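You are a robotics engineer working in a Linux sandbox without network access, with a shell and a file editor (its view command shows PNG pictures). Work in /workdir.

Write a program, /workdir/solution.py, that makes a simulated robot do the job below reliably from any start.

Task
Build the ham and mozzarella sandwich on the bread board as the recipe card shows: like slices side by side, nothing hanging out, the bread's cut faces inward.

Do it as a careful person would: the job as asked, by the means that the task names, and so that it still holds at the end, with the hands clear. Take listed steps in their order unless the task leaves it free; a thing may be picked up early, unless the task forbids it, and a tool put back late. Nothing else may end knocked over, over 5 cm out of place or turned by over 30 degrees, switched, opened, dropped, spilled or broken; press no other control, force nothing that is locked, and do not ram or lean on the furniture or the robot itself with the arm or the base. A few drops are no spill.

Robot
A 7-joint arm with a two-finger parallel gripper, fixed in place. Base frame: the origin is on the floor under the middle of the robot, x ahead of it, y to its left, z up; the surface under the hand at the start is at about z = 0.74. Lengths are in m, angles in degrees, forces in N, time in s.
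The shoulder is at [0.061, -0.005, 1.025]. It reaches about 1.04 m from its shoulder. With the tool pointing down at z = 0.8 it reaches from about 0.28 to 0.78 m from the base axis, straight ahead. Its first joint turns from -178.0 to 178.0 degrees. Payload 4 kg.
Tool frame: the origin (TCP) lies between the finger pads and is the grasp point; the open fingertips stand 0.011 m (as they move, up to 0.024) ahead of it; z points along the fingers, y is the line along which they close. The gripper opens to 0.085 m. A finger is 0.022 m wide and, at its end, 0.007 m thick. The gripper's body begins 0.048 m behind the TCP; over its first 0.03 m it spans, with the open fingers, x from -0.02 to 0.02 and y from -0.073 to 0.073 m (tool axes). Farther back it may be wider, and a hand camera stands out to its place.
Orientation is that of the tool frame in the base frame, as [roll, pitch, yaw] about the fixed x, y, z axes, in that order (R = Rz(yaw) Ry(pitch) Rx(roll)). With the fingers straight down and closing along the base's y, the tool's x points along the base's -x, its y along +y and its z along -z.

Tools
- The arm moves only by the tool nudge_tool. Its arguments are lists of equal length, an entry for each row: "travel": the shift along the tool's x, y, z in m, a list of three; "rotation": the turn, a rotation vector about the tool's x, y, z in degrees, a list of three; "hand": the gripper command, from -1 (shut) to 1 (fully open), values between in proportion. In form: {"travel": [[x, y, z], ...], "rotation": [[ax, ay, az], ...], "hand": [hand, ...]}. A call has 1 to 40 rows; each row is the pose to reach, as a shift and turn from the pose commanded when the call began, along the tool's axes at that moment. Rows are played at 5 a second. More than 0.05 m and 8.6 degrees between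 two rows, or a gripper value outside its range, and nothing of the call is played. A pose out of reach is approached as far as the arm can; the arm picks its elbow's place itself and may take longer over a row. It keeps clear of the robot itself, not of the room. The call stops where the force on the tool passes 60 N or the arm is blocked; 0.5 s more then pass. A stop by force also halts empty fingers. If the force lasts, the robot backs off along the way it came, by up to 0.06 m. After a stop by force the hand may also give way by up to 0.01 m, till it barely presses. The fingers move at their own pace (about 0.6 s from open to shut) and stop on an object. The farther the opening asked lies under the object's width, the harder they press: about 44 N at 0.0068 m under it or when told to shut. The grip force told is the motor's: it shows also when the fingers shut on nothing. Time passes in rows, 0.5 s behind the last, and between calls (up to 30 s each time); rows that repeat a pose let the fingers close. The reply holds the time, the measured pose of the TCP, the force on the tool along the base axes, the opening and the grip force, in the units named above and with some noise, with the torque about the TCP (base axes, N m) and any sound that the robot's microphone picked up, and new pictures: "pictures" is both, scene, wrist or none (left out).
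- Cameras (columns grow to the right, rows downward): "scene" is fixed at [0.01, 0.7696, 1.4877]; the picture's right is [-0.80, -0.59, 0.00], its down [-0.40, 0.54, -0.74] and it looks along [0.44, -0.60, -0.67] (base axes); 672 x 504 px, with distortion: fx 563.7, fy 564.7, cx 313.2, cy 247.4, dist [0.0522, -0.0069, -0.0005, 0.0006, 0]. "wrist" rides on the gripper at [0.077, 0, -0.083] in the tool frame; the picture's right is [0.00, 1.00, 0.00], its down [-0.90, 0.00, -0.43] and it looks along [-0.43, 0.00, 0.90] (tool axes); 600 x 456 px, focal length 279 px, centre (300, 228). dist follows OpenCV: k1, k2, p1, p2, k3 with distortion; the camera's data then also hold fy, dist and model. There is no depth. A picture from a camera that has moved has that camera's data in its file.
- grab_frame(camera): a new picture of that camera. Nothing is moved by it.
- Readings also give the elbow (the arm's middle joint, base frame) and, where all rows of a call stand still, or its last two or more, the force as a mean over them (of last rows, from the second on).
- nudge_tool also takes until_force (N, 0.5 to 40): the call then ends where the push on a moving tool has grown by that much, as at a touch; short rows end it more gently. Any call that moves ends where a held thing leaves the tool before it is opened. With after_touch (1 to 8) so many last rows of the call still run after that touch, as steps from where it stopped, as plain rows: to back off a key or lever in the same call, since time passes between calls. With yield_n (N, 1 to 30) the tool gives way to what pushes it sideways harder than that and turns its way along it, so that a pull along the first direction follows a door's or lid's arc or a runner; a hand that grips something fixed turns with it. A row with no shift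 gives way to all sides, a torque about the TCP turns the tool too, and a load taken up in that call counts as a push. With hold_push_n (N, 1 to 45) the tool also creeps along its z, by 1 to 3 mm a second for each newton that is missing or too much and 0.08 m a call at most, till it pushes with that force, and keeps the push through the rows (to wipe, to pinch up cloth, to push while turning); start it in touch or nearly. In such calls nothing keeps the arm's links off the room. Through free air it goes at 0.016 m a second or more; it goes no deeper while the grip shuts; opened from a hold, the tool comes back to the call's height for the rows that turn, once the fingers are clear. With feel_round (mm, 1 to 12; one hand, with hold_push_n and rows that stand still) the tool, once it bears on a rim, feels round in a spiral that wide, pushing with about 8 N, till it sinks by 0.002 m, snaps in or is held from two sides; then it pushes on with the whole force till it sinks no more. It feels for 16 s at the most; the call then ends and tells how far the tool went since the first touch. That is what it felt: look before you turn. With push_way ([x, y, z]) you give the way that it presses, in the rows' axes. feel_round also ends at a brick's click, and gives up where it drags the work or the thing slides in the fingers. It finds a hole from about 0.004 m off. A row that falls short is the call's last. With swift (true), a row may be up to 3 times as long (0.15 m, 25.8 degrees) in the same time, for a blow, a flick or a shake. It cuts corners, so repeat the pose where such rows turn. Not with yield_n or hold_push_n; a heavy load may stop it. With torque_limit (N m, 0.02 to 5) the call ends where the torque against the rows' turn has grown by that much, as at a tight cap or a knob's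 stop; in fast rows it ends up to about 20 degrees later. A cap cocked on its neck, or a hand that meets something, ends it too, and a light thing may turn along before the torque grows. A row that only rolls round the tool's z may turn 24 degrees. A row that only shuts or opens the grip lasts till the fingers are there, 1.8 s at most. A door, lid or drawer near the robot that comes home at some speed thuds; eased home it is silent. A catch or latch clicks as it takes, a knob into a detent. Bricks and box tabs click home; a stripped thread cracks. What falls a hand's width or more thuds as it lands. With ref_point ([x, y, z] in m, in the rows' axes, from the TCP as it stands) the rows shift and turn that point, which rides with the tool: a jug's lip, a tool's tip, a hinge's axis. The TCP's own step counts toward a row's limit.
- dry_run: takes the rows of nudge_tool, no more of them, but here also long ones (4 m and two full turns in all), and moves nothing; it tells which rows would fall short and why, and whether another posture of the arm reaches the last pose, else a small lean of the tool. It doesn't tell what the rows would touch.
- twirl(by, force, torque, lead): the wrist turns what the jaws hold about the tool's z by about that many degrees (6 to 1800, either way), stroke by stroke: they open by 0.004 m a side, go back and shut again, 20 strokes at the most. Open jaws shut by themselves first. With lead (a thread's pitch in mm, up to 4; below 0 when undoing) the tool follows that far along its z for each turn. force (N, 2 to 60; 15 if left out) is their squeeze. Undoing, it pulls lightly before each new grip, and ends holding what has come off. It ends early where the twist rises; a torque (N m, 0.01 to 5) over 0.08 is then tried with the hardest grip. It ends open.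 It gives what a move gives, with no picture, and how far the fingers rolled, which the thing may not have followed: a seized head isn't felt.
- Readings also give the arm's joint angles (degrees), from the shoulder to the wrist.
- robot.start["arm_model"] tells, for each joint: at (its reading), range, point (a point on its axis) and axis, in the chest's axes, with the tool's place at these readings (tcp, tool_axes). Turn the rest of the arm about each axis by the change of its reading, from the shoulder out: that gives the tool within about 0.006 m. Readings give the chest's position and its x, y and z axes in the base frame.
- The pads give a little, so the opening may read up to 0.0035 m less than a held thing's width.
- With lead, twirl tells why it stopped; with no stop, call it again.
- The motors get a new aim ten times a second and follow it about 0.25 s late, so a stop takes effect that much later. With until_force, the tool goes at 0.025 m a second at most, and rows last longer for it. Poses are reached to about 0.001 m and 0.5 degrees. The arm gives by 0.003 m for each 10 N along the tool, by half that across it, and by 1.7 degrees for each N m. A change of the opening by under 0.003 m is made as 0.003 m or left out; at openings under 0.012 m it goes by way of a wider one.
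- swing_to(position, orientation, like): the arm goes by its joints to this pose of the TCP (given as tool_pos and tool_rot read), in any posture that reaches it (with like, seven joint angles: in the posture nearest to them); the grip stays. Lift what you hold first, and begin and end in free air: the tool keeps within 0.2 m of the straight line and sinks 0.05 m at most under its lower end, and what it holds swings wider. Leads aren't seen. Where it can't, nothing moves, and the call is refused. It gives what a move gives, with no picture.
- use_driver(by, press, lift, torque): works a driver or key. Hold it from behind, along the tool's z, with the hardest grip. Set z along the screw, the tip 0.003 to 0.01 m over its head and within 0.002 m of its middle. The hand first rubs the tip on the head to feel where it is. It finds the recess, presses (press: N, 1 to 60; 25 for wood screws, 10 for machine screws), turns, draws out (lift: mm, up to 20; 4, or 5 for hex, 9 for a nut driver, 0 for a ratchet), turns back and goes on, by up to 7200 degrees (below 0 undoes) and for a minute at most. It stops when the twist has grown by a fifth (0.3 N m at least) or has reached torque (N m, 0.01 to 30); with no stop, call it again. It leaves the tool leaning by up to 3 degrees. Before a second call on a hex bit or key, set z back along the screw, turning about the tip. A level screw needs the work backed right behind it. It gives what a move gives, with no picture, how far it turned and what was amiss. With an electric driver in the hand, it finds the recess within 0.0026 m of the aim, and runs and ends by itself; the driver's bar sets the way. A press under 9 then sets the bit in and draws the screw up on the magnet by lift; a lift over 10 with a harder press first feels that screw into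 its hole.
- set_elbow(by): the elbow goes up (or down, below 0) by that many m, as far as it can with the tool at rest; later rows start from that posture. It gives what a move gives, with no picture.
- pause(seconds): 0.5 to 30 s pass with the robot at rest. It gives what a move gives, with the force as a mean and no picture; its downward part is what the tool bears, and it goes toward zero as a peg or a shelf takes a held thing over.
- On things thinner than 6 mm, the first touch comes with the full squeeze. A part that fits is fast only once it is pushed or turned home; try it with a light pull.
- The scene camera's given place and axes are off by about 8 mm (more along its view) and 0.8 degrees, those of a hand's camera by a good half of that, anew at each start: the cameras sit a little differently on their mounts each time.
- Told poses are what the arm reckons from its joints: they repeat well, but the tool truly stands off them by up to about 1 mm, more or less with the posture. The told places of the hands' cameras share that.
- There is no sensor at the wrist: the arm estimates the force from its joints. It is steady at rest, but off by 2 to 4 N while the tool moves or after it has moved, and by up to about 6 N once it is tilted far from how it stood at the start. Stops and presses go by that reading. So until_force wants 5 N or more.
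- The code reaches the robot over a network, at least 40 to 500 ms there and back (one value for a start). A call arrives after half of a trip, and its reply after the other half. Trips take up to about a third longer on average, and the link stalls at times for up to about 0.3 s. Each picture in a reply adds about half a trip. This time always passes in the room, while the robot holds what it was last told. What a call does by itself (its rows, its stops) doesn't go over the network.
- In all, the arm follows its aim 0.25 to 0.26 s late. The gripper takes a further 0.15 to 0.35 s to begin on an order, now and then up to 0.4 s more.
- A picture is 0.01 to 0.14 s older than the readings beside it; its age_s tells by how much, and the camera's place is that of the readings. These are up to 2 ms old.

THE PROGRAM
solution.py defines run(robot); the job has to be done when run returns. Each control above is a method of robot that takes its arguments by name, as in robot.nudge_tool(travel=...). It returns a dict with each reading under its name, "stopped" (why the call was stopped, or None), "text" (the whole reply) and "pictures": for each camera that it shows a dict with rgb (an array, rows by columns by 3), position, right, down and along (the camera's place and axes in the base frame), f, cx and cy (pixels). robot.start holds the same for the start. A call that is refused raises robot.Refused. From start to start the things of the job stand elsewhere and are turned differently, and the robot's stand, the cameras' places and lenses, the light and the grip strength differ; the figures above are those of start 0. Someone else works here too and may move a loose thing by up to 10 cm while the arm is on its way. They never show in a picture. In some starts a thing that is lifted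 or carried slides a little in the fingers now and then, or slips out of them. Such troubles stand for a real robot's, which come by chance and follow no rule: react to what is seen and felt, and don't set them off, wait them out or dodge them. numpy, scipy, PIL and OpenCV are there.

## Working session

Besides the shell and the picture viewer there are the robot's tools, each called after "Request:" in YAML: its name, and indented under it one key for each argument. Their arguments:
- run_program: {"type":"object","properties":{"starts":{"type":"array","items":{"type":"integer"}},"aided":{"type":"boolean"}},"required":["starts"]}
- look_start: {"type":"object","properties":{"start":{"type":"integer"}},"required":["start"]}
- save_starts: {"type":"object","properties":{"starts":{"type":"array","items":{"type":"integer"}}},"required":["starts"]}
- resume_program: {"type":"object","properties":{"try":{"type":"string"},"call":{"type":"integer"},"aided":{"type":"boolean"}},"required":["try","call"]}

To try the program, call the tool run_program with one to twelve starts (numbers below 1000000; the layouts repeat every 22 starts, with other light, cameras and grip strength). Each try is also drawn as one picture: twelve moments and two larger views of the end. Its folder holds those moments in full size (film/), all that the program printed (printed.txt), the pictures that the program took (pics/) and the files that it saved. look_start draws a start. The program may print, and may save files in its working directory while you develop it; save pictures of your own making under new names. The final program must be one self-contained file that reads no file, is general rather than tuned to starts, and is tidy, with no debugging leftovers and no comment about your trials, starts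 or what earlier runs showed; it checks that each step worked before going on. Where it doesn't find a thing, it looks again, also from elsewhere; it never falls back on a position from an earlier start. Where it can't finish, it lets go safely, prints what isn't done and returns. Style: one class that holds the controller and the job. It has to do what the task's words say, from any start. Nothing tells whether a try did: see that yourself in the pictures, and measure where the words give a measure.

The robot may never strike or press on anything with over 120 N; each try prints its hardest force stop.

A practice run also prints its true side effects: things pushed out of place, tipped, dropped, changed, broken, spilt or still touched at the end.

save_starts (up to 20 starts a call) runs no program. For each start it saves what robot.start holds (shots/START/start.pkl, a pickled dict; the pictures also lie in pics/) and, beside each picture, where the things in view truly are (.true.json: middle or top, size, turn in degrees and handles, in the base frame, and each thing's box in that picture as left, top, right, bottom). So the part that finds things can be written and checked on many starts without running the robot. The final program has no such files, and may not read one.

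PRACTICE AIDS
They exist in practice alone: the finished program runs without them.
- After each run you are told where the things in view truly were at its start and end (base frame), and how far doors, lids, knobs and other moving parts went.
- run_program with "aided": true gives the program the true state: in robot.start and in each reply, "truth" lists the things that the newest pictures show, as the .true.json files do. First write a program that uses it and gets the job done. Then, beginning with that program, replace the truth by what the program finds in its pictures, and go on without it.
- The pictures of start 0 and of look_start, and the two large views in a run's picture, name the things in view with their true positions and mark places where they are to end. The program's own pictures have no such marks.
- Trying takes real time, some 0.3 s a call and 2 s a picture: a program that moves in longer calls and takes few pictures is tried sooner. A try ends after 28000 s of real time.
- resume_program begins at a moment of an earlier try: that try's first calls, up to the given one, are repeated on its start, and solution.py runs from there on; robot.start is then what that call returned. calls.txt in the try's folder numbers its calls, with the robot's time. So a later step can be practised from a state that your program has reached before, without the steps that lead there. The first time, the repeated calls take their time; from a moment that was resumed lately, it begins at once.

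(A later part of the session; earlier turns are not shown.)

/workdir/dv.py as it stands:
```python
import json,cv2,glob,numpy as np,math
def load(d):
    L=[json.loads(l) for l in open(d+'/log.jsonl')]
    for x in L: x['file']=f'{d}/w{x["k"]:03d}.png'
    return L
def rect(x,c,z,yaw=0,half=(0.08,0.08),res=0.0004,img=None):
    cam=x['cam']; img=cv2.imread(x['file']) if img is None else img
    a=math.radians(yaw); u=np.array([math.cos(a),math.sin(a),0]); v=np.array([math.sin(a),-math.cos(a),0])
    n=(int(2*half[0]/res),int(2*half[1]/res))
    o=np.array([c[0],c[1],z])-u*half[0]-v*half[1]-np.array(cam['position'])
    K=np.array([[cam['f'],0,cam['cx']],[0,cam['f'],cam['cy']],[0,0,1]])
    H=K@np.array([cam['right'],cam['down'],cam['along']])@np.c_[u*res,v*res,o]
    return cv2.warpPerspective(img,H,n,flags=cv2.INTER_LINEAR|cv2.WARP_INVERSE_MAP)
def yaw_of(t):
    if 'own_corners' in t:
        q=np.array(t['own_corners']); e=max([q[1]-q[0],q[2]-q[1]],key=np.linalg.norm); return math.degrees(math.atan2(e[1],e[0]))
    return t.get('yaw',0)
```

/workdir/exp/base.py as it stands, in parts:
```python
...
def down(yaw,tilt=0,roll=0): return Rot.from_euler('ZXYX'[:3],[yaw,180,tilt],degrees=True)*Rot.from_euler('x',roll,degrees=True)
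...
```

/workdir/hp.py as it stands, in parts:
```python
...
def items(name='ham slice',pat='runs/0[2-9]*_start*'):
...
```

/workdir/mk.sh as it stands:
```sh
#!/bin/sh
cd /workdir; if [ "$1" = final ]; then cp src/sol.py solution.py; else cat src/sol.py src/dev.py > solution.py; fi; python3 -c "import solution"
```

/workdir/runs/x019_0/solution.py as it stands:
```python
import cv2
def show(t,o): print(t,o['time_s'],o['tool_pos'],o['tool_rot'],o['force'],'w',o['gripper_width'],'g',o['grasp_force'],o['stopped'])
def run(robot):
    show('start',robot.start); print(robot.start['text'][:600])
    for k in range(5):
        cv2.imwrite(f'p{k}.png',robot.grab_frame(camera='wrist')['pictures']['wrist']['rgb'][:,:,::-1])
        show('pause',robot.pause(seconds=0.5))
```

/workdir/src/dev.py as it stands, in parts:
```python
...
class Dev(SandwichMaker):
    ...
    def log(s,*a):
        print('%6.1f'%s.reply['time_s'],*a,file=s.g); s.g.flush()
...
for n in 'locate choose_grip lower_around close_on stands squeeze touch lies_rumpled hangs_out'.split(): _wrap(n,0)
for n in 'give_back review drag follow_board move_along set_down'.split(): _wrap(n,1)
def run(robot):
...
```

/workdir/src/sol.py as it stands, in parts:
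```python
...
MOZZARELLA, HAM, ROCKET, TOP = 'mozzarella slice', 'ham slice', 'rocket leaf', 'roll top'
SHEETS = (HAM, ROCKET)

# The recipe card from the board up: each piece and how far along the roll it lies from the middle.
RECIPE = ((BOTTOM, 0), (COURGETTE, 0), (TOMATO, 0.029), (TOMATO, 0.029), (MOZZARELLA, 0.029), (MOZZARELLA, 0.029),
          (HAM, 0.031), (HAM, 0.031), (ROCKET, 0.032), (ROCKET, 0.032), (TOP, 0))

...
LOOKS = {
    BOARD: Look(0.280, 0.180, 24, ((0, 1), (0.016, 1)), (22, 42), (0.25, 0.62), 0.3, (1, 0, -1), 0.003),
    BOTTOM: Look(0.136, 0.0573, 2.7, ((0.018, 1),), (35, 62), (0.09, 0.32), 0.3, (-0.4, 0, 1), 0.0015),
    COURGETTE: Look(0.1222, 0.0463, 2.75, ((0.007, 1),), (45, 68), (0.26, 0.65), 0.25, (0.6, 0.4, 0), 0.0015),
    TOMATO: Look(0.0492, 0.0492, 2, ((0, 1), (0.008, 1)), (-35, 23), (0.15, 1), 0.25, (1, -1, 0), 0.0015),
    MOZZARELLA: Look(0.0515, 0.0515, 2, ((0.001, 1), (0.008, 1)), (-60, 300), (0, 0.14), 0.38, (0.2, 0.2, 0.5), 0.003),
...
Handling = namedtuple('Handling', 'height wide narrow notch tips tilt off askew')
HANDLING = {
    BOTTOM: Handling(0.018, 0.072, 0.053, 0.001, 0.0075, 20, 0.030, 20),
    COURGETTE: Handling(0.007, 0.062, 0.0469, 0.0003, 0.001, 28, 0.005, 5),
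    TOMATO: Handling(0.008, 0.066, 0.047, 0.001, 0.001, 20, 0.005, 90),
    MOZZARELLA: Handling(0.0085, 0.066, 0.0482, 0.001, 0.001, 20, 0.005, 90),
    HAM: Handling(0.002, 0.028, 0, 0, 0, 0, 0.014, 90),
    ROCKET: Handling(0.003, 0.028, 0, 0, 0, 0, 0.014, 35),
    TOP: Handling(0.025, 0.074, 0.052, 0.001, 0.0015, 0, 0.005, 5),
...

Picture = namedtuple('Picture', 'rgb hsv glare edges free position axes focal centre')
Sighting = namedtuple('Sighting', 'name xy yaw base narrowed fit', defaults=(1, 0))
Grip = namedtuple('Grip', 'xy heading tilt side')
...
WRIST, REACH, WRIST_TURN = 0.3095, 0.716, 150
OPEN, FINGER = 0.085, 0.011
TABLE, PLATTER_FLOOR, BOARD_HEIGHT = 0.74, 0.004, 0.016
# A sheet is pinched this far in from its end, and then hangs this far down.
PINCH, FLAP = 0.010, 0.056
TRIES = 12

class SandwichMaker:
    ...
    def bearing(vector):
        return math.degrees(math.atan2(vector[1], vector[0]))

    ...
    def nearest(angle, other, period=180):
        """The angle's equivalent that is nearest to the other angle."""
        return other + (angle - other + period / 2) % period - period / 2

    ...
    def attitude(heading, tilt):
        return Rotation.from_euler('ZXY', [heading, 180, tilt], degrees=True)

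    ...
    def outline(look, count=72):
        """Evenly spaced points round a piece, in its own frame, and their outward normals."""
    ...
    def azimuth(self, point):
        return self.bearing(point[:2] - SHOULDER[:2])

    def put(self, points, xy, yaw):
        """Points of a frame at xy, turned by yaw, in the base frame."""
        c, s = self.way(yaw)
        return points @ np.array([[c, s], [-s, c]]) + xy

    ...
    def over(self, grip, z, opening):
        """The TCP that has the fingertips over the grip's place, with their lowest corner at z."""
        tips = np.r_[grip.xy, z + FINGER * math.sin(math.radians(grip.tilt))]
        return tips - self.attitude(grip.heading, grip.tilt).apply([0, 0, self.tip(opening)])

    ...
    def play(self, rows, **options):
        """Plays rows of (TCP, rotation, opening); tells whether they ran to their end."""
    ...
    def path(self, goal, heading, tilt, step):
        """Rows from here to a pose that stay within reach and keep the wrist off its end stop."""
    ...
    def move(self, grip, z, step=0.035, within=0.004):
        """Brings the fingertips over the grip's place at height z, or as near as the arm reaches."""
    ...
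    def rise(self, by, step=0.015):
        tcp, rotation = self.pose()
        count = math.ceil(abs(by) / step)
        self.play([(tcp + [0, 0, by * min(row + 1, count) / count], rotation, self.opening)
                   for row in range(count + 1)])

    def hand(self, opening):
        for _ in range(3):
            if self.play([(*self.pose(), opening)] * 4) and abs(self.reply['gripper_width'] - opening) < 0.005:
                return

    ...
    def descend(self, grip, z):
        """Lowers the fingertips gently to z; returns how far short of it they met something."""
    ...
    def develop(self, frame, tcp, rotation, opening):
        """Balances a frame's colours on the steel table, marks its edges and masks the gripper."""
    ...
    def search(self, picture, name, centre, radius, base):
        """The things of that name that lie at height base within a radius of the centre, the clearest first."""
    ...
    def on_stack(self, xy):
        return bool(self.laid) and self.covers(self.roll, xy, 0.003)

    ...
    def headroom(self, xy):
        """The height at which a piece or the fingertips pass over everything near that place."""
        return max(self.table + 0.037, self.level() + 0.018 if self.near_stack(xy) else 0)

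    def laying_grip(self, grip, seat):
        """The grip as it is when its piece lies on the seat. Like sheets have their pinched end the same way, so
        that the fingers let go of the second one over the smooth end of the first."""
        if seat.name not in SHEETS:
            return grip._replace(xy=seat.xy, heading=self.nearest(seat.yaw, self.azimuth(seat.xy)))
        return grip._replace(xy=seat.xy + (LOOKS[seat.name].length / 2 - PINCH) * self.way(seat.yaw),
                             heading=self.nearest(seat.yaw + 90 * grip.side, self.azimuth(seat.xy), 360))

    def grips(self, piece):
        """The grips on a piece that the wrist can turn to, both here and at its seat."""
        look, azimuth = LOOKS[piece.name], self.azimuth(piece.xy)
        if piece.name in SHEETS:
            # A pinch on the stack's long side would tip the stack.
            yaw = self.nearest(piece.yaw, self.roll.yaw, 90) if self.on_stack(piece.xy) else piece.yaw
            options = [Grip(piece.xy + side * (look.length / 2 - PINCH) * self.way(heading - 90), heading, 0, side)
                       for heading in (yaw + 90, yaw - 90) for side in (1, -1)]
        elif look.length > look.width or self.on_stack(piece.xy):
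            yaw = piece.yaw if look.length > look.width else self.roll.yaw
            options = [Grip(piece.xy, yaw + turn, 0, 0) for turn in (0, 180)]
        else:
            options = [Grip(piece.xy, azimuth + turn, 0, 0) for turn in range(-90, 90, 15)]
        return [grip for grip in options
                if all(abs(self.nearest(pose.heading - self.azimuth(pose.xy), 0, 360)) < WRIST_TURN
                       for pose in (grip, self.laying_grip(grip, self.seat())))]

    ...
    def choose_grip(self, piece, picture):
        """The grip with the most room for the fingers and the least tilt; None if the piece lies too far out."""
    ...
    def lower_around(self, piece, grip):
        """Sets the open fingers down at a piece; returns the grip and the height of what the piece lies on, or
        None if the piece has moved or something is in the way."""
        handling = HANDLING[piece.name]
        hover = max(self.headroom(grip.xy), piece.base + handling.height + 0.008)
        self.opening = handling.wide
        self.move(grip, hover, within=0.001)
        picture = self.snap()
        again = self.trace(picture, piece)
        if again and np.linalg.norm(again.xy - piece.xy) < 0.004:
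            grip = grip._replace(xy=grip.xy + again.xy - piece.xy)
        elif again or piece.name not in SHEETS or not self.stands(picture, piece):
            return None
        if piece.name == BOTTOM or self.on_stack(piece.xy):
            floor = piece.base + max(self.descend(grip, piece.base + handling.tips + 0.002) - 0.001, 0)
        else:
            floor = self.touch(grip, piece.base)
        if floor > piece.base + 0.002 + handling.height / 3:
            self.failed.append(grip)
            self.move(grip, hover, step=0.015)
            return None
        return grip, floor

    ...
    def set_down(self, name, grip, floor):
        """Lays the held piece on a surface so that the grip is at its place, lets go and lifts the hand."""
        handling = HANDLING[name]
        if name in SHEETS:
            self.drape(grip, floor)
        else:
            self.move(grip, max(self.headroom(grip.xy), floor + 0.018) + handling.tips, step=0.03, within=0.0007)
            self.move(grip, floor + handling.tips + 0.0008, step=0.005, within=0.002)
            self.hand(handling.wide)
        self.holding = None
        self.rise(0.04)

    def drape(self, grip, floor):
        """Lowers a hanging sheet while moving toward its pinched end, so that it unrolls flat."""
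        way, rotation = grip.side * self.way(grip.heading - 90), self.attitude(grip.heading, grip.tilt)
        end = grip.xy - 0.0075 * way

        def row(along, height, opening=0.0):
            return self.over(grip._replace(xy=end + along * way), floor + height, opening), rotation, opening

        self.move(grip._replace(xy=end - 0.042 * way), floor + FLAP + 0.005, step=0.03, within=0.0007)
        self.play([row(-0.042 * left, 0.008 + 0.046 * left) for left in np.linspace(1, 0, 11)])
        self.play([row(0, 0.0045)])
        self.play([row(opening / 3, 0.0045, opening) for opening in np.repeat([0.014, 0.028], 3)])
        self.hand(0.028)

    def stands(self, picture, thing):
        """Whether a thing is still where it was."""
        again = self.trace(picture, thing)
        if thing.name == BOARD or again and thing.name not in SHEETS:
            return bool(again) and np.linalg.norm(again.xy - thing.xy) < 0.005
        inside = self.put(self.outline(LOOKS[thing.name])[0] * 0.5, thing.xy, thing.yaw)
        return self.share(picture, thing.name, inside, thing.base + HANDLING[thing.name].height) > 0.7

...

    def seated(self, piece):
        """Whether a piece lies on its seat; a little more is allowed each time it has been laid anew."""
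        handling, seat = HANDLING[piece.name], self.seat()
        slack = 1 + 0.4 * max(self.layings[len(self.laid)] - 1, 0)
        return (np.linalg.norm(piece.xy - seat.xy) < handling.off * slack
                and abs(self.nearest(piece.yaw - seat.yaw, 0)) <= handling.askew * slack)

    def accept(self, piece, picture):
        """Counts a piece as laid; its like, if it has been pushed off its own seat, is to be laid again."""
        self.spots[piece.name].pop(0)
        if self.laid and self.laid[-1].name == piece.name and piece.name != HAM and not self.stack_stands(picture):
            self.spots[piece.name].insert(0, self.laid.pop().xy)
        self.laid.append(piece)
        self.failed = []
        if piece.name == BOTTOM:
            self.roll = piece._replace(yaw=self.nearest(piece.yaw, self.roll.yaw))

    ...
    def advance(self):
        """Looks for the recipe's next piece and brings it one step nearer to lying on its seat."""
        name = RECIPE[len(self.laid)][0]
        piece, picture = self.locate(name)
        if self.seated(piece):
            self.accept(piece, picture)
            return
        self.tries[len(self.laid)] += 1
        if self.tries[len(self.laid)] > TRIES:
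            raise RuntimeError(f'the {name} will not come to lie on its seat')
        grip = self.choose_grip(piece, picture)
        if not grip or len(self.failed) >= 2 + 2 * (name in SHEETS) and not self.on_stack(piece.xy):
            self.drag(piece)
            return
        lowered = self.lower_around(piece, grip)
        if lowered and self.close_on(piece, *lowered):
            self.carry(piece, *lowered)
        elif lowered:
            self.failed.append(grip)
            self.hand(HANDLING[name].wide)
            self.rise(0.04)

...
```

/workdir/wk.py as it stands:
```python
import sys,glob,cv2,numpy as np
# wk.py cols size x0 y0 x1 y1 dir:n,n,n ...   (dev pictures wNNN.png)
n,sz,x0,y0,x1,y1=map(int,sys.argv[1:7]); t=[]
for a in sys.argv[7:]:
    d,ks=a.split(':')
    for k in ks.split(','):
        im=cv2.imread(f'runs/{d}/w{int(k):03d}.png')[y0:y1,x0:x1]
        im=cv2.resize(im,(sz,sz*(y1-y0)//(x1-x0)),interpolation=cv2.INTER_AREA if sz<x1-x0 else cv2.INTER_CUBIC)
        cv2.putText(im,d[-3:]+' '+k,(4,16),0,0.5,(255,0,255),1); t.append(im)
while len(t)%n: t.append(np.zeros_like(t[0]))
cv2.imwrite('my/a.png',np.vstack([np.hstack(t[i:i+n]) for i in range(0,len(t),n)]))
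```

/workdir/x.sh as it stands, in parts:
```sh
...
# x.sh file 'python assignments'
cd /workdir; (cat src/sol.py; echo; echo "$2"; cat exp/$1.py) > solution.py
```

```bash
cd /workdir; python3 - <<'E'
p='src/sol.py'; s=open(p).read()
def rep(a,b,n=1):
    global s
    assert s.count(a)==n,(a,s.count(a)); s=s.replace(a,b)
rep("SHEETS = (HAM, ROCKET)\n","")
rep("(HAM, 0.031), (HAM, 0.031), (ROCKET, 0.032), (ROCKET, 0.032)","(HAM, 0.028), (HAM, 0.028), (ROCKET, 0.030), (ROCKET, 0.030)")
rep("ROCKET: Handling(0.003, 0.028, 0, 0, 0, 0, 0.014, 35),","ROCKET: Handling(0.003, 0.028, 0, 0, 0, 0, 0.018, 90),")
rep("""Picture = namedtuple(""","""# How far in from its end a floppy piece is pinched, and from what height that end is let go so that it drags nothing.
Sheet = namedtuple('Sheet', 'pinch drop')
SHEETS = {HAM: Sheet(0.010, 0.014), ROCKET: Sheet(0.0118, 0.009)}

Picture = namedtuple(""")
rep("""# A sheet is pinched this far in from its end, and then hangs this far down.
PINCH, FLAP = 0.010, 0.056
""","""# How far a pinched sheet hangs down, and how far a leaf may stand out over the roll's edge.
FLAP, OVERHANG = 0.056, 0.006
""")
rep("OPEN, FINGER = 0.085, 0.011","OPEN, FINGER, FINGER_THICKNESS = 0.085, 0.011, 0.007")
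rep("""        return grip._replace(xy=seat.xy + (LOOKS[seat.name].length / 2 - PINCH) * self.way(seat.yaw),
                             heading=self.nearest(seat.yaw + 90 * grip.side, self.azimuth(seat.xy), 360))
""","""        out = LOOKS[seat.name].length / 2 - SHEETS[seat.name].pinch
        return grip._replace(xy=seat.xy + out * self.way(seat.yaw),
                             heading=self.nearest(seat.yaw + 90 * grip.side, self.azimuth(seat.xy), 360))
""")
rep("""            options = [Grip(piece.xy + side * (look.length / 2 - PINCH) * self.way(heading - 90), heading, 0, side)
""","""            out = look.length / 2 - SHEETS[piece.name].pinch
            options = [Grip(piece.xy + side * out * self.way(heading - 90), heading, 0, side)
""")
rep("""        if again and np.linalg.norm(again.xy - piece.xy) < 0.004:
            grip = grip""","""        if again and np.linalg.norm(again.xy - piece.xy) < 0.003 + 0.001 * self.tries[len(self.laid)]:
            grip = grip""")
rep("            self.drape(grip, floor)\n","            self.drape(grip, floor, SHEETS[name].drop)\n")
a=s.index("    def drape("); b=s.index("    def stands(")
s=s[:a]+'''    def drape(self, grip, floor, drop):
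        """Lowers a hanging sheet while moving toward its pinched end, so that it unrolls flat, and lets that end go."""
        way, rotation = grip.side * self.way(grip.heading - 90), self.attitude(grip.heading, grip.tilt)
        end = grip.xy - 0.0095 * way

        def row(along, height, opening=0.0):
            return self.over(grip._replace(xy=end + along * way), floor + height, opening), rotation, opening

        self.move(grip._replace(xy=end - 0.04 * way), floor + FLAP + 0.005, step=0.03, within=0.0007)
        self.play([row(along, height) for along, height in np.linspace((-0.04, FLAP - 0.002), (0, drop), 11)])
        self.play([row(opening / 3, drop, opening) for opening in np.repeat([0.014, 0.028], 3)])
        self.hand(0.028)

    def overhang(self, piece):
        """How far a piece stands out over the roll's edge at the most, its outermost point and the way out there."""
        edge, outward = self.outline(LOOKS[TOP])
        edge, outward = self.put(edge, self.roll.xy, self.roll.yaw), self.put(outward, 0, self.roll.yaw)
        points = self.put(self.outline(LOOKS[piece.name])[0], piece.xy, piece.yaw)
        beyond = points @ outward.T - (edge * outward).sum(1)
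        point, way = np.unravel_index(beyond.argmax(), beyond.shape)
        return beyond.max(), points[point], outward[way]

    def tuck_in(self, piece):
        """Pushes a leaf that stands out back over the roll, with the side of the shut fingers."""
        beyond, point, outward = self.overhang(piece)
        heading = self.nearest(self.bearing(outward) + 90, self.azimuth(point))
        start, end = (Grip(point + (FINGER_THICKNESS + gap) * outward, heading, 0, 0) for gap in (0.01, 0.002 - beyond))
        self.hand(0)
        self.move(start, self.headroom(point))
        if self.descend(start, piece.base - 0.004) < 0.003:
            self.move(end, piece.base - 0.004, step=0.003, within=0.001)
            self.move(start, piece.base - 0.004, step=0.005)
        self.rise(0.04)
        self.layings[len(self.laid)] += 1

'''+s[b:]
a=s.index("    def seated("); b=s.index("    def accept(")
s=s[:a]+'''    def slack(self):
        """By what factor the next piece's tolerances are widened; it grows each time the piece is laid anew."""
        return 1 + 0.4 * max(self.layings[len(self.laid)] - 1, 0)

    def sticks_out(self, piece):
        """Whether a piece is a leaf on the stack that stands out over the roll's edge."""
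        return piece.name == ROCKET and self.on_stack(piece.xy) and self.overhang(piece)[0] > OVERHANG * self.slack()

    def seated(self, piece):
        handling, seat = HANDLING[piece.name], self.seat()
        return (np.linalg.norm(piece.xy - seat.xy) < handling.off * self.slack() and not self.sticks_out(piece)
                and abs(self.nearest(piece.yaw - seat.yaw, 0)) <= handling.askew * self.slack())

'''+s[b:]
rep("""        grip = self.choose_grip(piece, picture)
        if not grip or""","""        if self.sticks_out(piece):
            self.tuck_in(piece)
            return
        grip = self.choose_grip(piece, picture)
        if not grip or""")
open(p,'w').write(s)
d=open('src/dev.py').read().replace("'give_back review drag","'tuck_in give_back review drag"); open('src/dev.py','w').write(d)
E
awk 'length>120' src/sol.py; grep -n PINCH src/sol.py
cat > mkstate.py <<'E'
# mkstate.py RUN pic_index n_laid -> python source that restores the program's state (for resume_program)
import sys,json,types,cv2,numpy as np
from scipy.spatial.transform import Rotation as Ro
sys.path.insert(0,'src'); import sol,re
d='runs/'+sys.argv[1]; L=[json.loads(l) for l in open(d+'/log.jsonl')]; k=int(sys.argv[2]); n=int(sys.argv[3])
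s=sol.SandwichMaker(types.SimpleNamespace(start={})); c0=L[0]
s.develop(dict(c0['cam'],rgb=cv2.imread(d+'/w000.png')[:,:,::-1]),np.array(c0['tool'][0]),Ro.from_euler('xyz',c0['tool'][1],degrees=True),0.085)
txt=open(d+'/dev.txt').read()
table=float(re.search(r'table (\S+)',txt).group(1))
f=lambda m:"Sighting(%r,np.array(%s),%s,%s)"%(m[0].strip(),[float(v) for v in m[1].split()],m[2],m[3])
pat=r'<([a-z ]+)\[(.*?)\] yaw (\S+) base (\S+)'
acc=re.findall('ACCEPT '+pat,txt)[:n]; board=re.findall(r'locate \('+pat,txt); board=[b for b in board if 'board' in b[0]][1]
spots={}
for x in L[:k+1]:
    for t in x['truth']:
        v=spots.setdefault(t['name'],[])
        if t['centre'][2]<0.76 and all(np.linalg.norm(np.array(t['centre'][:2])-u)>0.02 for u in v): v.append(t['centre'][:2])
print('def restore(s):\n    s.white=np.float32(%s); s.mount=np.array(%s); s.table=%r'%(s.white.tolist(),L[k]['mount'],table))
print('    s.board=%s\n    s.laid=[%s]'%(f(board),','.join(map(f,acc))))
print('    s.roll=s.laid[0]._replace(yaw=s.nearest(s.laid[0].yaw,s.board.yaw))')
print('    s.spots.update({k:[np.array(p) for p in v] for k,v in %r.items() if k in LOOKS})'%spots)
E
python3 mkstate.py 046_start109 72 8 > exp/st109.py; tail -1 exp/st109.py | cut -c1-600; awk '$2>419 && $2<424' runs/046_start109/calls.txt | tr '\n' ';'
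cat > exp/tk.py <<'E'

def run(robot):
    s = Dev(robot); restore(s); s.opening = 0.028
    s.spots[ROCKET] = [s.seat().xy, np.array([0.6, -0.191])]; s.layings[8] = 1
    s.rise(0.04); s.prepare = lambda: None; s.run()
E
cat src/sol.py src/dev.py exp/st109.py exp/tk.py > solution.py; python3 -c "import solution"
```

```text
    s.spots.update({k:[np.array(p) for p in v] for k,v in {'roll bottom': [[0.398, 0.498]], 'courgette slice': [[0.564, 0.533]], 'tomato slice': [[0.418, -0.028], [0.388, -0.132]], 'mozzarella slice': [[0.487, -0.047], [0.458, -0.151]], 'ham slice': [[0.562, -0.069], [0.533, -0.172]], 'rocket leaf': [[0.629, -0.088], [0.6, -0.191]], 'roll top': [[0.481, 0.515]], 'bread board': [[0.526, 0.216]], 'blue platter': [[0.512, -0.11], [0.501, 0.519]], 'recipe card': []}.items() if k in LOOKS})
291 419.8 s nudge_tool;292 420.0 s grab_frame;293 421.7 s nudge_tool;
```

Request:
resume_program:
  try: "046_start109"
  call: 291
  aided: true

```text
start 109: the program ran to its end; ended at 532 s after 75 calls; force stops 0; side effects: none; picture: runs/050_start109/film.png
truly, at the start (base frame, m): roll bottom middle [0.398, 0.498, 0.753], turned -78.0 degrees; courgette slice middle [0.564, 0.533, 0.747], turned -78.0 degrees; tomato slice middle [0.418, -0.028, 0.748], turned -56.0 degrees; tomato slice middle [0.388, -0.132, 0.748], turned -6.0 degrees; mozzarella slice middle [0.487, -0.047, 0.749]; mozzarella slice middle [0.458, -0.151, 0.749]; ham slice middle [0.562, -0.069, 0.745], its own corners [[0.544, -0.03, 0.745], [0.527, -0.092, 0.745], [0.58, -0.107, 0.745], [0.598, -0.045, 0.745]], 100% lying open; ham slice middle [0.533, -0.172, 0.745], its own corners [[0.515, -0.133, 0.745], [0.498, -0.196, 0.745], [0.55, -0.21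, 0.745], [0.569, -0.149, 0.745]], 100% lying open; rocket leaf middle [0.629, -0.088, 0.745], its own corners [[0.624, -0.061, 0.745], [0.611, -0.107, 0.745], [0.635, -0.115, 0.745], [0.649, -0.067, 0.745]], 100% lying open; rocket leaf middle [0.6, -0.191, 0.745], its own corners [[0.594, -0.164, 0.746], [0.581, -0.211, 0.746], [0.606, -0.218, 0.746], [0.62, -0.171, 0.746]], 100% lying open; roll top middle [0.481, 0.515, 0.756], turned -78.0 degrees; bread board middle [0.526, 0.216, 0.748], turned 20.0 degrees; blue platter middle [0.501, 0.519, 0.745], turned -78.0 degrees; blue platter middle [0.512, -0.11, 0.745], turned -106.0 degrees; recipe card middle [0.829, 0.191, 0.873], turned -84.0 degrees
truly, at the end (base frame, m): roll bottom middle [0.525, 0.217, 0.765], turned -160.0 degrees; courgette slice middle [0.523, 0.218, 0.778], turned -160.0 degrees; tomato slice middle [0.552, 0.228, 0.785], turned -17.0 degrees; tomato slice middle [0.497, 0.208, 0.785], turned 35.0 degrees; ham slice middle [0.549, 0.226, 0.797], its own corners [[0.531, 0.188, 0.791], [0.586, 0.213, 0.796], [0.566, 0.262, 0.792], [0.511, 0.239, 0.788]], 100% lying open; ham slice middle [0.495, 0.208, 0.798], its own corners [[0.518, 0.243, 0.798], [0.458, 0.225, 0.793], [0.472, 0.173, 0.796], [0.533, 0.19, 0.795]], 100% lying open; rocket leaf middle [0.564, 0.23, 0.802], its own corners [[0.573, 0.204, 0.801], [0.579, 0.249, 0.798], [0.556, 0.256, 0.803], [0.547, 0.208, 0.802]], 100% lying open; roll top middle [0.522, 0.217, 0.815], turned -160.0 degrees; bread board middle [0.526, 0.216, 0.748], turned 20.0 degrees; recipe card middle [0.829, 0.191, 0.873], turned -84.0 degrees; blue platter middle [0.512, -0.11, 0.745], turned -106.0 degrees; blue platter middle [0.501, 0.519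, 0.745], turned -78.0 degrees
The sandwich is built.
```

```bash
cd /workdir; python3 fin.py 050; grep -E "locate \(|tuck_in|STOP|ACCEPT" runs/050_start109/dev.txt | sed 's/base [0-9.]* //; s/, pic).*//; s/SEAT.*//' | cut -c1-140 | head -20; python3 wk.py 6 250 170 70 430 330 050_start109:0,1,2,7,8,14
```

```text
109 ham(-26,-0 a4 o4 100%) ham(31,-2 a-4 o8 100%) roc(-41,1 a61 o1 100%) roc(40,-5 a-11 o1 100%)
 426.9 locate (<rocket leaf [0.5686 0.2199] yaw 81 fit 0.94 | true-[-2.9  0.1] yaw 7 z 0.803 lies_open 1.0>
 426.9 tuck_in > (<rocket leaf [0.5686 0.2199] yaw 81 fit 0.94 | true-[-2.9  0.1] yaw 7 z 0.803 lies_open 1.0>)
 429.7    > hand<tuck_in<advance 4 miss [ 0.   0.  -0.3] F 0.5 cmd 0.0 w 0.0 g 17.2
 431.4    > move<tuck_in<advance 4 miss [ 0.4 -1.3 -0.3] F 0.1 cmd 0.0 w 0.0 g 17.4
 433.3    > descend<tuck_in<advance 6 miss [-0.5  0.2  0.2] F 1.2 cmd 0.0 w 0.0 g 18.2
 435.8    > move<tuck_in<advance 9 miss [-0.1  0.8  0.5] F 1.1 cmd 0.0 w 0.0 g 17.4
 437.7    > move<tuck_in<advance 6 miss [ 0.3 -0.4  0.3] F 0.9 cmd 0.0 w 0.0 g 18.0
 439.2    > rise<tuck_in<advance 4 miss [ 0.   0.  -0.2] F -1.2 cmd 0.0 w 0.0 g 17.7
 442.8 locate (<rocket leaf [0.5653 0.2329] yaw 76 fit 0.77 | true-[-3.2  0.6] yaw 8 z 0.805 lies_open 1.0>
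 442.8 ACCEPT <rocket leaf [0.5653 0.2329] yaw 76 fit 0.77 | true-[-3.2  0.6] yaw 8 z 0.805 lies_open 1.0> 
 446.8 locate (<rocket leaf [ 0.5996 -0.1912] yaw 74 fit 1.00 | true-[-0.7 -0.6] yaw 0 z 0.745 lies_open 1.0>
 485.8 locate (<rocket leaf [0.489  0.2082] yaw 0 fit 0.99 | true-[3.  0.8] yaw 2 z 0.803 lies_open 1.0>
 485.8 ACCEPT <rocket leaf [0.489  0.2082] yaw 0 fit 0.99 | true-[3.  0.8] yaw 2 z 0.803 lies_open 1.0> 
 489.0 locate (<roll top [0.4813 0.5154] yaw 102 fit 1.00 | true-[-0.3  0.4] yaw 0 z 0.756 tilt 0>
 525.7 locate (<roll top [0.5228 0.219 ] yaw 19 fit 0.92 | true-[-1.4 -1.6] yaw 1 z 0.815 tilt 2>
 525.7 ACCEPT <roll top [0.5228 0.219 ] yaw 19 fit 0.92 | true-[-1.4 -1.6] yaw 1 z 0.815 tilt 2> 
```

View /workdir/my/a.png

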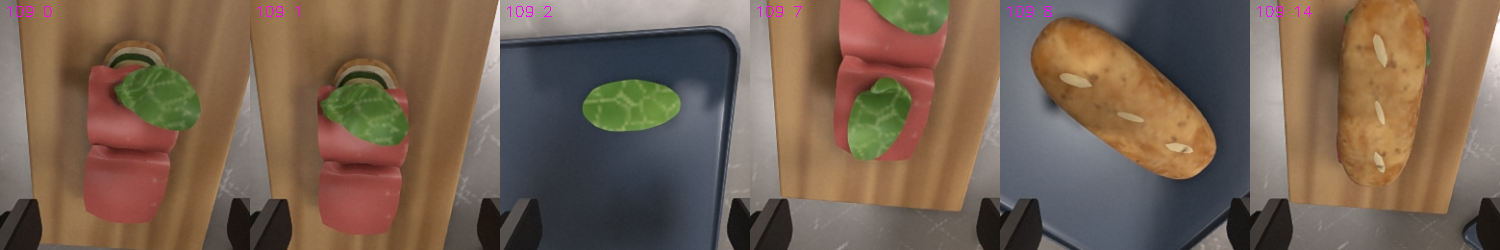

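```bash
cd /workdir; cp src/sol.py src/sol_050.py; ./mk.sh
```

```text
(no output)
```

Request:
run_program:
  starts: [110,111,112,113,114,115,116,117]
  aided: true

```text
start 110: the program ran to its end; ended at 584 s after 360 calls; force stops 0; side effects: none; picture: runs/051_start110/film.png
truly, at the start (base frame, m): roll bottom middle [0.453, 0.522, 0.753], turned -83.0 degrees; courgette slice middle [0.622, 0.543, 0.747], turned -83.0 degrees; tomato slice middle [0.435, -0.015, 0.748], turned -51.0 degrees; tomato slice middle [0.415, -0.121, 0.748], turned -1.0 degrees; mozzarella slice middle [0.506, -0.028, 0.749]; mozzarella slice middle [0.487, -0.134, 0.749]; ham slice middle [0.583, -0.043, 0.745], its own corners [[0.562, -0.006, 0.745], [0.55, -0.069, 0.745], [0.604, -0.08, 0.745], [0.616, -0.016, 0.745]], 100% lying open; ham slice middle [0.562, -0.149, 0.745], its own corners [[0.541, -0.112, 0.745], [0.53, -0.175, 0.745], [0.583, -0.185, 0.745], [0.596, -0.122, 0.745]], 100% lying open; rocket leaf middle [0.651, -0.056, 0.745], its own corners [[0.643, -0.03, 0.745], [0.634, -0.077, 0.745], [0.66, -0.083, 0.745], [0.669, -0.034, 0.745]], 100% lying open; rocket leaf middle [0.631, -0.162, 0.745], its own corners [[0.623, -0.135, 0.746], [0.614, -0.183, 0.746], [0.639, -0.188, 0.746], [0.649, -0.14, 0.746]], 100% lying open; roll top middle [0.537, 0.533, 0.756], turned -83.0 degrees; bread board middle [0.538, 0.229, 0.748], turned 86.0 degrees; blue platter middle [0.557, 0.535, 0.745], turned -83.0 degrees
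truly, at the end (base frame, m): roll bottom middle [0.538, 0.229, 0.765], turned -94.0 degrees; courgette slice middle [0.538, 0.227, 0.778], turned -94.0 degrees; tomato slice middle [0.54, 0.257, 0.785], turned 38.0 degrees; ham slice middle [0.543, 0.261, 0.797], its own corners [[0.568, 0.229, 0.792], [0.57, 0.288, 0.791], [0.518, 0.294, 0.795], [0.514, 0.232, 0.792]], 99% lying open; ham slice middle [0.535, 0.201, 0.799], its own corners [[0.51, 0.235, 0.798], [0.506, 0.171, 0.796], [0.56, 0.167, 0.797], [0.565, 0.23, 0.798]], 100% lying open; roll top middle [0.537, 0.228, 0.815], turned -95.0 degrees; bread board middle [0.538, 0.229, 0.748], turned 86.0 degrees; blue platter middle [0.536, -0.089, 0.745], turned -101.0 degrees; recipe card middle [0.859, 0.201, 0.873], turned -88.0 degrees; blue platter middle [0.557, 0.535, 0.745], turned -83.0 degrees
The sandwich is built.

start 111: the program ran to its end; ended at 526 s after 366 calls; force stops 0; side effects: none; picture: runs/051_start111/film.png
truly, at the start (base frame, m): roll bottom middle [0.453, 0.498, 0.753], turned -69.0 degrees; courgette slice middle [0.611, 0.558, 0.747], turned -69.0 degrees; tomato slice middle [0.449, -0.052, 0.748], turned -52.0 degrees; tomato slice middle [0.426, -0.158, 0.748], turned -2.0 degrees; mozzarella slice middle [0.519, -0.067, 0.749]; mozzarella slice middle [0.497, -0.173, 0.749]; ham slice middle [0.595, -0.083, 0.745], its own corners [[0.575, -0.046, 0.745], [0.562, -0.109, 0.745], [0.616, -0.12, 0.745], [0.63, -0.057, 0.745]], 100% lying open; ham slice middle [0.573, -0.189, 0.745], its own corners [[0.552, -0.151, 0.745], [0.54, -0.214, 0.745], [0.593, -0.225, 0.745], [0.607, -0.163, 0.745]], 100% lying open; rocket leaf middle [0.664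, -0.098, 0.745], its own corners [[0.656, -0.071, 0.745], [0.646, -0.119, 0.745], [0.672, -0.124, 0.745], [0.682, -0.076, 0.745]], 100% lying open; rocket leaf middle [0.642, -0.203, 0.745], its own corners [[0.634, -0.176, 0.746], [0.624, -0.224, 0.746], [0.649, -0.229, 0.746], [0.66, -0.182, 0.746]], 100% lying open; roll top middle [0.532, 0.528, 0.756], turned -69.0 degrees; bread board middle [0.575, 0.195, 0.748], turned -95.0 degrees; recipe card middle [0.877, 0.247, 0.873], turned -86.0 degrees; blue platter middle [0.548, -0.128, 0.745], turned -102.0 degrees
truly, at the end (base frame, m): roll bottom middle [0.575, 0.196, 0.765], turned -95.0 degrees; courgette slice middle [0.575, 0.194, 0.778], turned -95.0 degrees; ham slice middle [0.581, 0.225, 0.797], its own corners [[0.608, 0.195, 0.792], [0.606, 0.254, 0.79], [0.553, 0.256, 0.794], [0.553, 0.193, 0.796]], 100% lying open; ham slice middle [0.572, 0.166, 0.799], its own corners [[0.547, 0.201, 0.8], [0.542, 0.137, 0.796], [0.597, 0.133, 0.796], [0.603, 0.196, 0.8]], 100% lying open; roll top middle [0.575, 0.195, 0.816], turned -95.0 degrees; bread board middle [0.575, 0.195, 0.748], turned -95.0 degrees; blue platter middle [0.548, -0.128, 0.745], turned -102.0 degrees; recipe card middle [0.877, 0.247, 0.873], turned -86.0 degrees
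The sandwich is built.

start 112: the program ran to its end; ended at 595 s after 371 calls; force stops 0; side effects: none; picture: runs/051_start112/film.png
truly, at the start (base frame, m): roll bottom middle [0.375, 0.518, 0.753], turned -91.0 degrees; courgette slice middle [0.545, 0.515, 0.747], turned -91.0 degrees; tomato slice middle [0.372, -0.104, 0.748], turned -37.0 degrees; tomato slice middle [0.378, -0.212, 0.748], turned 13.0 degrees; mozzarella slice middle [0.444, -0.1, 0.749]; mozzarella slice middle [0.45, -0.208, 0.749]; ham slice middle [0.521, -0.096, 0.745], its own corners [[0.492, -0.065, 0.745], [0.496, -0.129, 0.745], [0.551, -0.127, 0.745], [0.547, -0.062, 0.745]], 100% lying open; ham slice middle [0.528, -0.204, 0.745], its own corners [[0.498, -0.173, 0.745], [0.502, -0.237, 0.745], [0.557, -0.234, 0.745], [0.554, -0.169, 0.745]], 100% lying open; rocket leaf middle [0.591, -0.092, 0.745], its own corners [[0.577, -0.068, 0.745], [0.58, -0.117, 0.745], [0.606, -0.116, 0.745], [0.603, -0.066, 0.745]], 100% lying open; rocket leaf middle [0.597, -0.2, 0.745], its own corners [[0.583, -0.175, 0.746], [0.586, -0.224, 0.746], [0.611, -0.223, 0.746], [0.609, -0.174, 0.746]], 100% lying open; roll top middle [0.46, 0.517, 0.756], turned -91.0 degrees; bread board middle [0.534, 0.168, 0.748], turned 114.0 degrees; blue platter middle [0.487, -0.152, 0.745], turned -87.0 degrees
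truly, at the end (base frame, m): roll bottom middle [0.534, 0.171, 0.765], turned 114.0 degrees; courgette slice middle [0.533, 0.174, 0.778], turned 114.0 degrees; ham slice middle [0.522, 0.198, 0.798], its own corners [[0.485, 0.217, 0.794], [0.509, 0.16, 0.793], [0.56, 0.18, 0.795], [0.535, 0.236, 0.792]], 100% lying open; ham slice middle [0.546, 0.143, 0.799], its own corners [[0.507, 0.16, 0.8], [0.535, 0.103, 0.794], [0.584, 0.126, 0.796], [0.557, 0.184, 0.798]], 100% lying open; roll top middle [0.537, 0.167, 0.816], turned 115.0 degrees; bread board middle [0.534, 0.168, 0.748], turned 114.0 degrees; recipe card middle [0.817, 0.272, 0.873], turned -87.0 degrees; blue platter middle [0.488, -0.152, 0.745], turned -87.0 degrees
The sandwich is built.

start 113: the program ran to its end; ended at 517 s after 377 calls; force stops 0; side effects: none; picture: runs/051_start113/film.png
truly, at the start (base frame, m): roll bottom middle [0.374, 0.597, 0.753], turned -77.0 degrees; courgette slice middle [0.539, 0.636, 0.747], turned -77.0 degrees; tomato slice middle [0.425, 0.019, 0.748], turned -43.0 degrees; tomato slice middle [0.419, -0.088, 0.748], turned 7.0 degrees; mozzarella slice middle [0.497, 0.015, 0.749]; mozzarella slice middle [0.492, -0.093, 0.749]; ham slice middle [0.575, 0.01, 0.745], its own corners [[0.549, 0.044, 0.745], [0.546, -0.02, 0.745], [0.601, -0.024, 0.745], [0.605, 0.041, 0.745]], 100% lying open; ham slice middle [0.569, -0.097, 0.745], its own corners [[0.542, -0.063, 0.745], [0.539, -0.127, 0.745], [0.594, -0.131, 0.745], [0.599, -0.067, 0.745]], 100% lying open; rocket leaf middle [0.645, 0.006, 0.745], its own corners [[0.634, 0.031, 0.745], [0.631, -0.017, 0.745], [0.657, -0.019, 0.745], [0.66, 0.03, 0.745]], 100%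 lying open; rocket leaf middle [0.639, -0.102, 0.745], its own corners [[0.627, -0.076, 0.746], [0.624, -0.125, 0.746], [0.65, -0.127, 0.746], [0.653, -0.078, 0.746]], 100% lying open; roll top middle [0.457, 0.616, 0.756], turned -77.0 degrees; bread board middle [0.51, 0.222, 0.748], turned -172.0 degrees; blue platter middle [0.535, -0.041, 0.745], turned -93.0 degrees
truly, at the end (base frame, m): roll bottom middle [0.509, 0.22, 0.765], turned -172.0 degrees; courgette slice middle [0.509, 0.219, 0.778], turned -172.0 degrees; ham slice middle [0.479, 0.213, 0.798], its own corners [[0.454, 0.18, 0.794], [0.515, 0.194, 0.798], [0.502, 0.245, 0.792], [0.442, 0.233, 0.795]], 100% lying open; ham slice middle [0.54, 0.226, 0.797], its own corners [[0.568, 0.257, 0.794], [0.506, 0.248, 0.795], [0.514, 0.195, 0.794], [0.573, 0.203, 0.791]], 98% lying open; rocket leaf middle [0.477, 0.203, 0.801], its own corners [[0.467, 0.177, 0.801], [0.503, 0.209, 0.802], [0.487, 0.229, 0.801], [0.449, 0.197, 0.801]], 100% lying open; roll top middle [0.509, 0.219, 0.814], turned -172.0 degrees; bread board middle [0.51, 0.222, 0.748], turned -172.0 degrees; blue platter middle [0.535, -0.041, 0.745], turned -93.0 degrees; recipe card middle [0.811, 0.371, 0.873], turned -99.0 degrees
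The sandwich is built.

start 114: the program ran to its end; ended at 685 s after 397 calls; force stops 0; side effects: none; picture: runs/051_start114/film.png
truly, at the start (base frame, m): roll bottom middle [0.524, 0.534, 0.753], turned -91.0 degrees; courgette slice middle [0.694, 0.532, 0.747], turned -91.0 degrees; tomato slice middle [0.537, -0.037, 0.748], turned -41.0 degrees; tomato slice middle [0.535, -0.145, 0.748], turned 9.0 degrees; mozzarella slice middle [0.61, -0.038, 0.749]; mozzarella slice middle [0.608, -0.146, 0.749]; ham slice middle [0.687, -0.04, 0.745], its own corners [[0.661, -0.007, 0.745], [0.659, -0.071, 0.745], [0.715, -0.073, 0.745], [0.716, -0.008, 0.745]], 100% lying open; ham slice middle [0.685, -0.148, 0.745], its own corners [[0.658, -0.115, 0.745], [0.657, -0.179, 0.745], [0.712, -0.18, 0.745], [0.714, -0.116, 0.745]], 100% lying open; rocket leaf middle [0.757, -0.041, 0.745], its own corners [[0.745, -0.017, 0.745], [0.744, -0.065, 0.745], [0.77, -0.066, 0.745], [0.771, -0.017, 0.745]], 100% lying open; rocket leaf middle [0.755, -0.149, 0.745], its own corners [[0.742, -0.124, 0.746], [0.742, -0.173, 0.746], [0.767, -0.174, 0.746], [0.769, -0.125, 0.746]], 100% lying open; roll top middle [0.609, 0.533, 0.756], turned -91.0 degrees; bread board middle [0.659, 0.214, 0.748], turned 32.0 degrees; blue platter middle [0.649, -0.093, 0.745], turned -91.0 degrees
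truly, at the end (base frame, m): roll bottom middle [0.659, 0.215, 0.765], turned -148.0 degrees; courgette slice middle [0.658, 0.215, 0.778], turned -148.0 degrees; ham slice middle [0.686, 0.229, 0.798], its own corners [[0.676, 0.189, 0.793], [0.726, 0.225, 0.792], [0.697, 0.269, 0.795], [0.644, 0.234, 0.795]], 100% lying open; ham slice middle [0.636, 0.202, 0.799], its own corners [[0.649, 0.243, 0.799], [0.595, 0.209, 0.797], [0.623, 0.163, 0.798], [0.678, 0.195, 0.8]], 100% lying open; roll top middle [0.659, 0.216, 0.815], turned -148.0 degrees; bread board middle [0.659, 0.214, 0.748], turned 32.0 degrees; blue platter middle [0.649, -0.093, 0.745], turned -91.0 degrees
The sandwich is built.

start 115: the program ran to its end; ended at 581 s after 375 calls; force stops 0; side effects: none; picture: runs/051_start115/film.png
truly, at the start (base frame, m): roll bottom middle [0.493, 0.551, 0.753], turned -84.0 degrees; courgette slice middle [0.662, 0.569, 0.747], turned -84.0 degrees; tomato slice middle [0.452, -0.063, 0.748], turned -34.0 degrees; tomato slice middle [0.464, -0.17, 0.748], turned 16.0 degrees; mozzarella slice middle [0.524, -0.055, 0.749]; mozzarella slice middle [0.536, -0.162, 0.749]; ham slice middle [0.601, -0.047, 0.745], its own corners [[0.57, -0.018, 0.745], [0.577, -0.081, 0.745], [0.632, -0.076, 0.745], [0.626, -0.011, 0.745]], 100% lying open; ham slice middle [0.613, -0.154, 0.745], its own corners [[0.581, -0.125, 0.745], [0.589, -0.189, 0.745], [0.643, -0.183, 0.745], [0.637, -0.118, 0.745]], 100% lying open; rocket leaf middle [0.671, -0.039, 0.745], its own corners [[0.655, -0.016, 0.745], [0.661, -0.065, 0.745], [0.686, -0.062, 0.745], [0.681, -0.013, 0.745]], 100% lying open; rocket leaf middle [0.682, -0.146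, 0.745], its own corners [[0.667, -0.123, 0.746], [0.672, -0.172, 0.746], [0.698, -0.169, 0.746], [0.693, -0.12, 0.746]], 100% lying open; roll top middle [0.578, 0.56, 0.756], turned -84.0 degrees; bread board middle [0.549, 0.231, 0.748], turned -95.0 degrees; blue platter middle [0.57, -0.104, 0.745], turned -84.0 degrees
truly, at the end (base frame, m): roll bottom middle [0.497, 0.27, 0.765], turned -93.0 degrees; courgette slice middle [0.496, 0.268, 0.778], turned -93.0 degrees; ham slice middle [0.499, 0.301, 0.797], its own corners [[0.526, 0.27, 0.795], [0.525, 0.329, 0.791], [0.473, 0.333, 0.792], [0.471, 0.271, 0.795]], 96% lying open; ham slice middle [0.495, 0.239, 0.799], its own corners [[0.47, 0.273, 0.798], [0.466, 0.21, 0.795], [0.521, 0.206, 0.795], [0.524, 0.27, 0.799]], 100% lying open; rocket leaf middle [0.5, 0.23, 0.801], its own corners [[0.517, 0.209, 0.8], [0.507, 0.256, 0.802], [0.482, 0.251, 0.804], [0.491, 0.204, 0.8]], 100% lying open; roll top middle [0.497, 0.27, 0.817], turned -93.0 degrees; bread board middle [0.496, 0.269, 0.748], turned -93.0 degrees; blue platter middle [0.598, 0.562, 0.745], turned -84.0 degrees
The sandwich is built.

start 116: the program ran to its end; ended at 657 s after 383 calls; force stops 0; side effects: none; picture: runs/051_start116/film.png
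truly, at the start (base frame, m): roll bottom middle [0.523, 0.554, 0.753], turned -98.0 degrees; courgette slice middle [0.691, 0.53, 0.747], turned -98.0 degrees; tomato slice middle [0.468, -0.014, 0.748], turned -35.0 degrees; tomato slice middle [0.477, -0.122, 0.748], turned 15.0 degrees; mozzarella slice middle [0.54, -0.008, 0.749]; mozzarella slice middle [0.549, -0.116, 0.749]; ham slice middle [0.617, -0.002, 0.745], its own corners [[0.587, 0.028, 0.745], [0.593, -0.036, 0.745], [0.648, -0.032, 0.745], [0.643, 0.033, 0.745]], 100% lying open; ham slice middle [0.626, -0.109, 0.745], its own corners [[0.595, -0.079, 0.745], [0.602, -0.143, 0.745], [0.656, -0.139, 0.745], [0.652, -0.075, 0.745]], 100% lying open; rocket leaf middle [0.687, 0.004, 0.745], its own corners [[0.672, 0.027, 0.745], [0.676, -0.021, 0.745], [0.702, -0.02, 0.745], [0.698, 0.03, 0.745]], 100% lying open; rocket leaf middle [0.696, -0.104, 0.745], its own corners [[0.681, -0.08, 0.746], [0.685, -0.129, 0.746], [0.711, -0.127, 0.746], [0.707, -0.078, 0.746]], 100% lying open; roll top middle [0.607, 0.542, 0.756], turned -98.0 degrees; bread board middle [0.617, 0.224, 0.748], turned 165.0 degrees; blue platter middle [0.585, -0.059, 0.745], turned -85.0 degrees
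truly, at the end (base frame, m): roll bottom middle [0.615, 0.225, 0.765], turned 165.0 degrees; courgette slice middle [0.615, 0.225, 0.778], turned 164.0 degrees; ham slice middle [0.645, 0.217, 0.799], its own corners [[0.684, 0.233, 0.796], [0.623, 0.252, 0.796], [0.606, 0.2, 0.798], [0.667, 0.18, 0.795]], 100% lying open; ham slice middle [0.583, 0.233, 0.797], its own corners [[0.546, 0.215, 0.792], [0.605, 0.199, 0.795], [0.619, 0.251, 0.795], [0.562, 0.265, 0.788]], 98% lying open; roll top middle [0.617, 0.225, 0.815], turned 165.0 degrees; bread board middle [0.617, 0.224, 0.748], turned 165.0 degrees; blue platter middle [0.585, -0.059, 0.745], turned -85.0 degrees
The sandwich is built.

start 117: the program ran to its end; ended at 577 s after 395 calls; force stops 0; side effects: none; picture: runs/051_start117/film.png
truly, at the start (base frame, m): roll bottom middle [0.491, 0.578, 0.753], turned -101.0 degrees; courgette slice middle [0.658, 0.545, 0.747], turned -101.0 degrees; tomato slice middle [0.469, -0.076, 0.748], turned -30.0 degrees; tomato slice middle [0.487, -0.182, 0.748], turned 20.0 degrees; mozzarella slice middle [0.54, -0.063, 0.749]; mozzarella slice middle [0.559, -0.17, 0.749]; ham slice middle [0.617, -0.05, 0.745], its own corners [[0.584, -0.024, 0.745], [0.595, -0.086, 0.745], [0.65, -0.078, 0.745], [0.639, -0.014, 0.745]], 100% lying open; ham slice middle [0.635, -0.157, 0.745], its own corners [[0.602, -0.129, 0.745], [0.614, -0.193, 0.745], [0.667, -0.184, 0.745], [0.657, -0.12, 0.745]], 100% lying open; rocket leaf middle [0.686, -0.039, 0.745], its own corners [[0.669, -0.017, 0.745], [0.677, -0.065, 0.745], [0.703, -0.061, 0.745], [0.695, -0.012, 0.745]], 100% lying open; rocket leaf middle [0.704, -0.145, 0.745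], its own corners [[0.687, -0.123, 0.746], [0.696, -0.171, 0.746], [0.721, -0.167, 0.746], [0.713, -0.118, 0.746]], 100% lying open; roll top middle [0.575, 0.561, 0.756], turned -101.0 degrees; bread board middle [0.583, 0.237, 0.748], turned -95.0 degrees; blue platter middle [0.594, 0.557, 0.745], turned -101.0 degrees
truly, at the end (base frame, m): roll bottom middle [0.58, 0.237, 0.765], turned -96.0 degrees; courgette slice middle [0.58, 0.237, 0.778], turned -97.0 degrees; tomato slice middle [0.583, 0.266, 0.785], turned 63.0 degrees; tomato slice middle [0.579, 0.205, 0.785], turned 130.0 degrees; ham slice middle [0.588, 0.268, 0.797], its own corners [[0.613, 0.235, 0.793], [0.617, 0.295, 0.791], [0.564, 0.301, 0.793], [0.558, 0.24, 0.795]], 100% lying open; ham slice middle [0.578, 0.206, 0.799], its own corners [[0.555, 0.242, 0.801], [0.547, 0.179, 0.794], [0.601, 0.172, 0.796], [0.609, 0.234, 0.796]], 100% lying open; rocket leaf middle [0.571, 0.201, 0.801], its own corners [[0.571, 0.228, 0.802], [0.549, 0.186, 0.8], [0.571, 0.173, 0.8], [0.594, 0.217, 0.801]], 100% lying open; roll top middle [0.583, 0.239, 0.816], turned -94.0 degrees; bread board middle [0.583, 0.237, 0.748], turned -95.0 degrees; blue platter middle [0.59, -0.11, 0.745], turned -80.0 degrees
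The sandwich is built.
```

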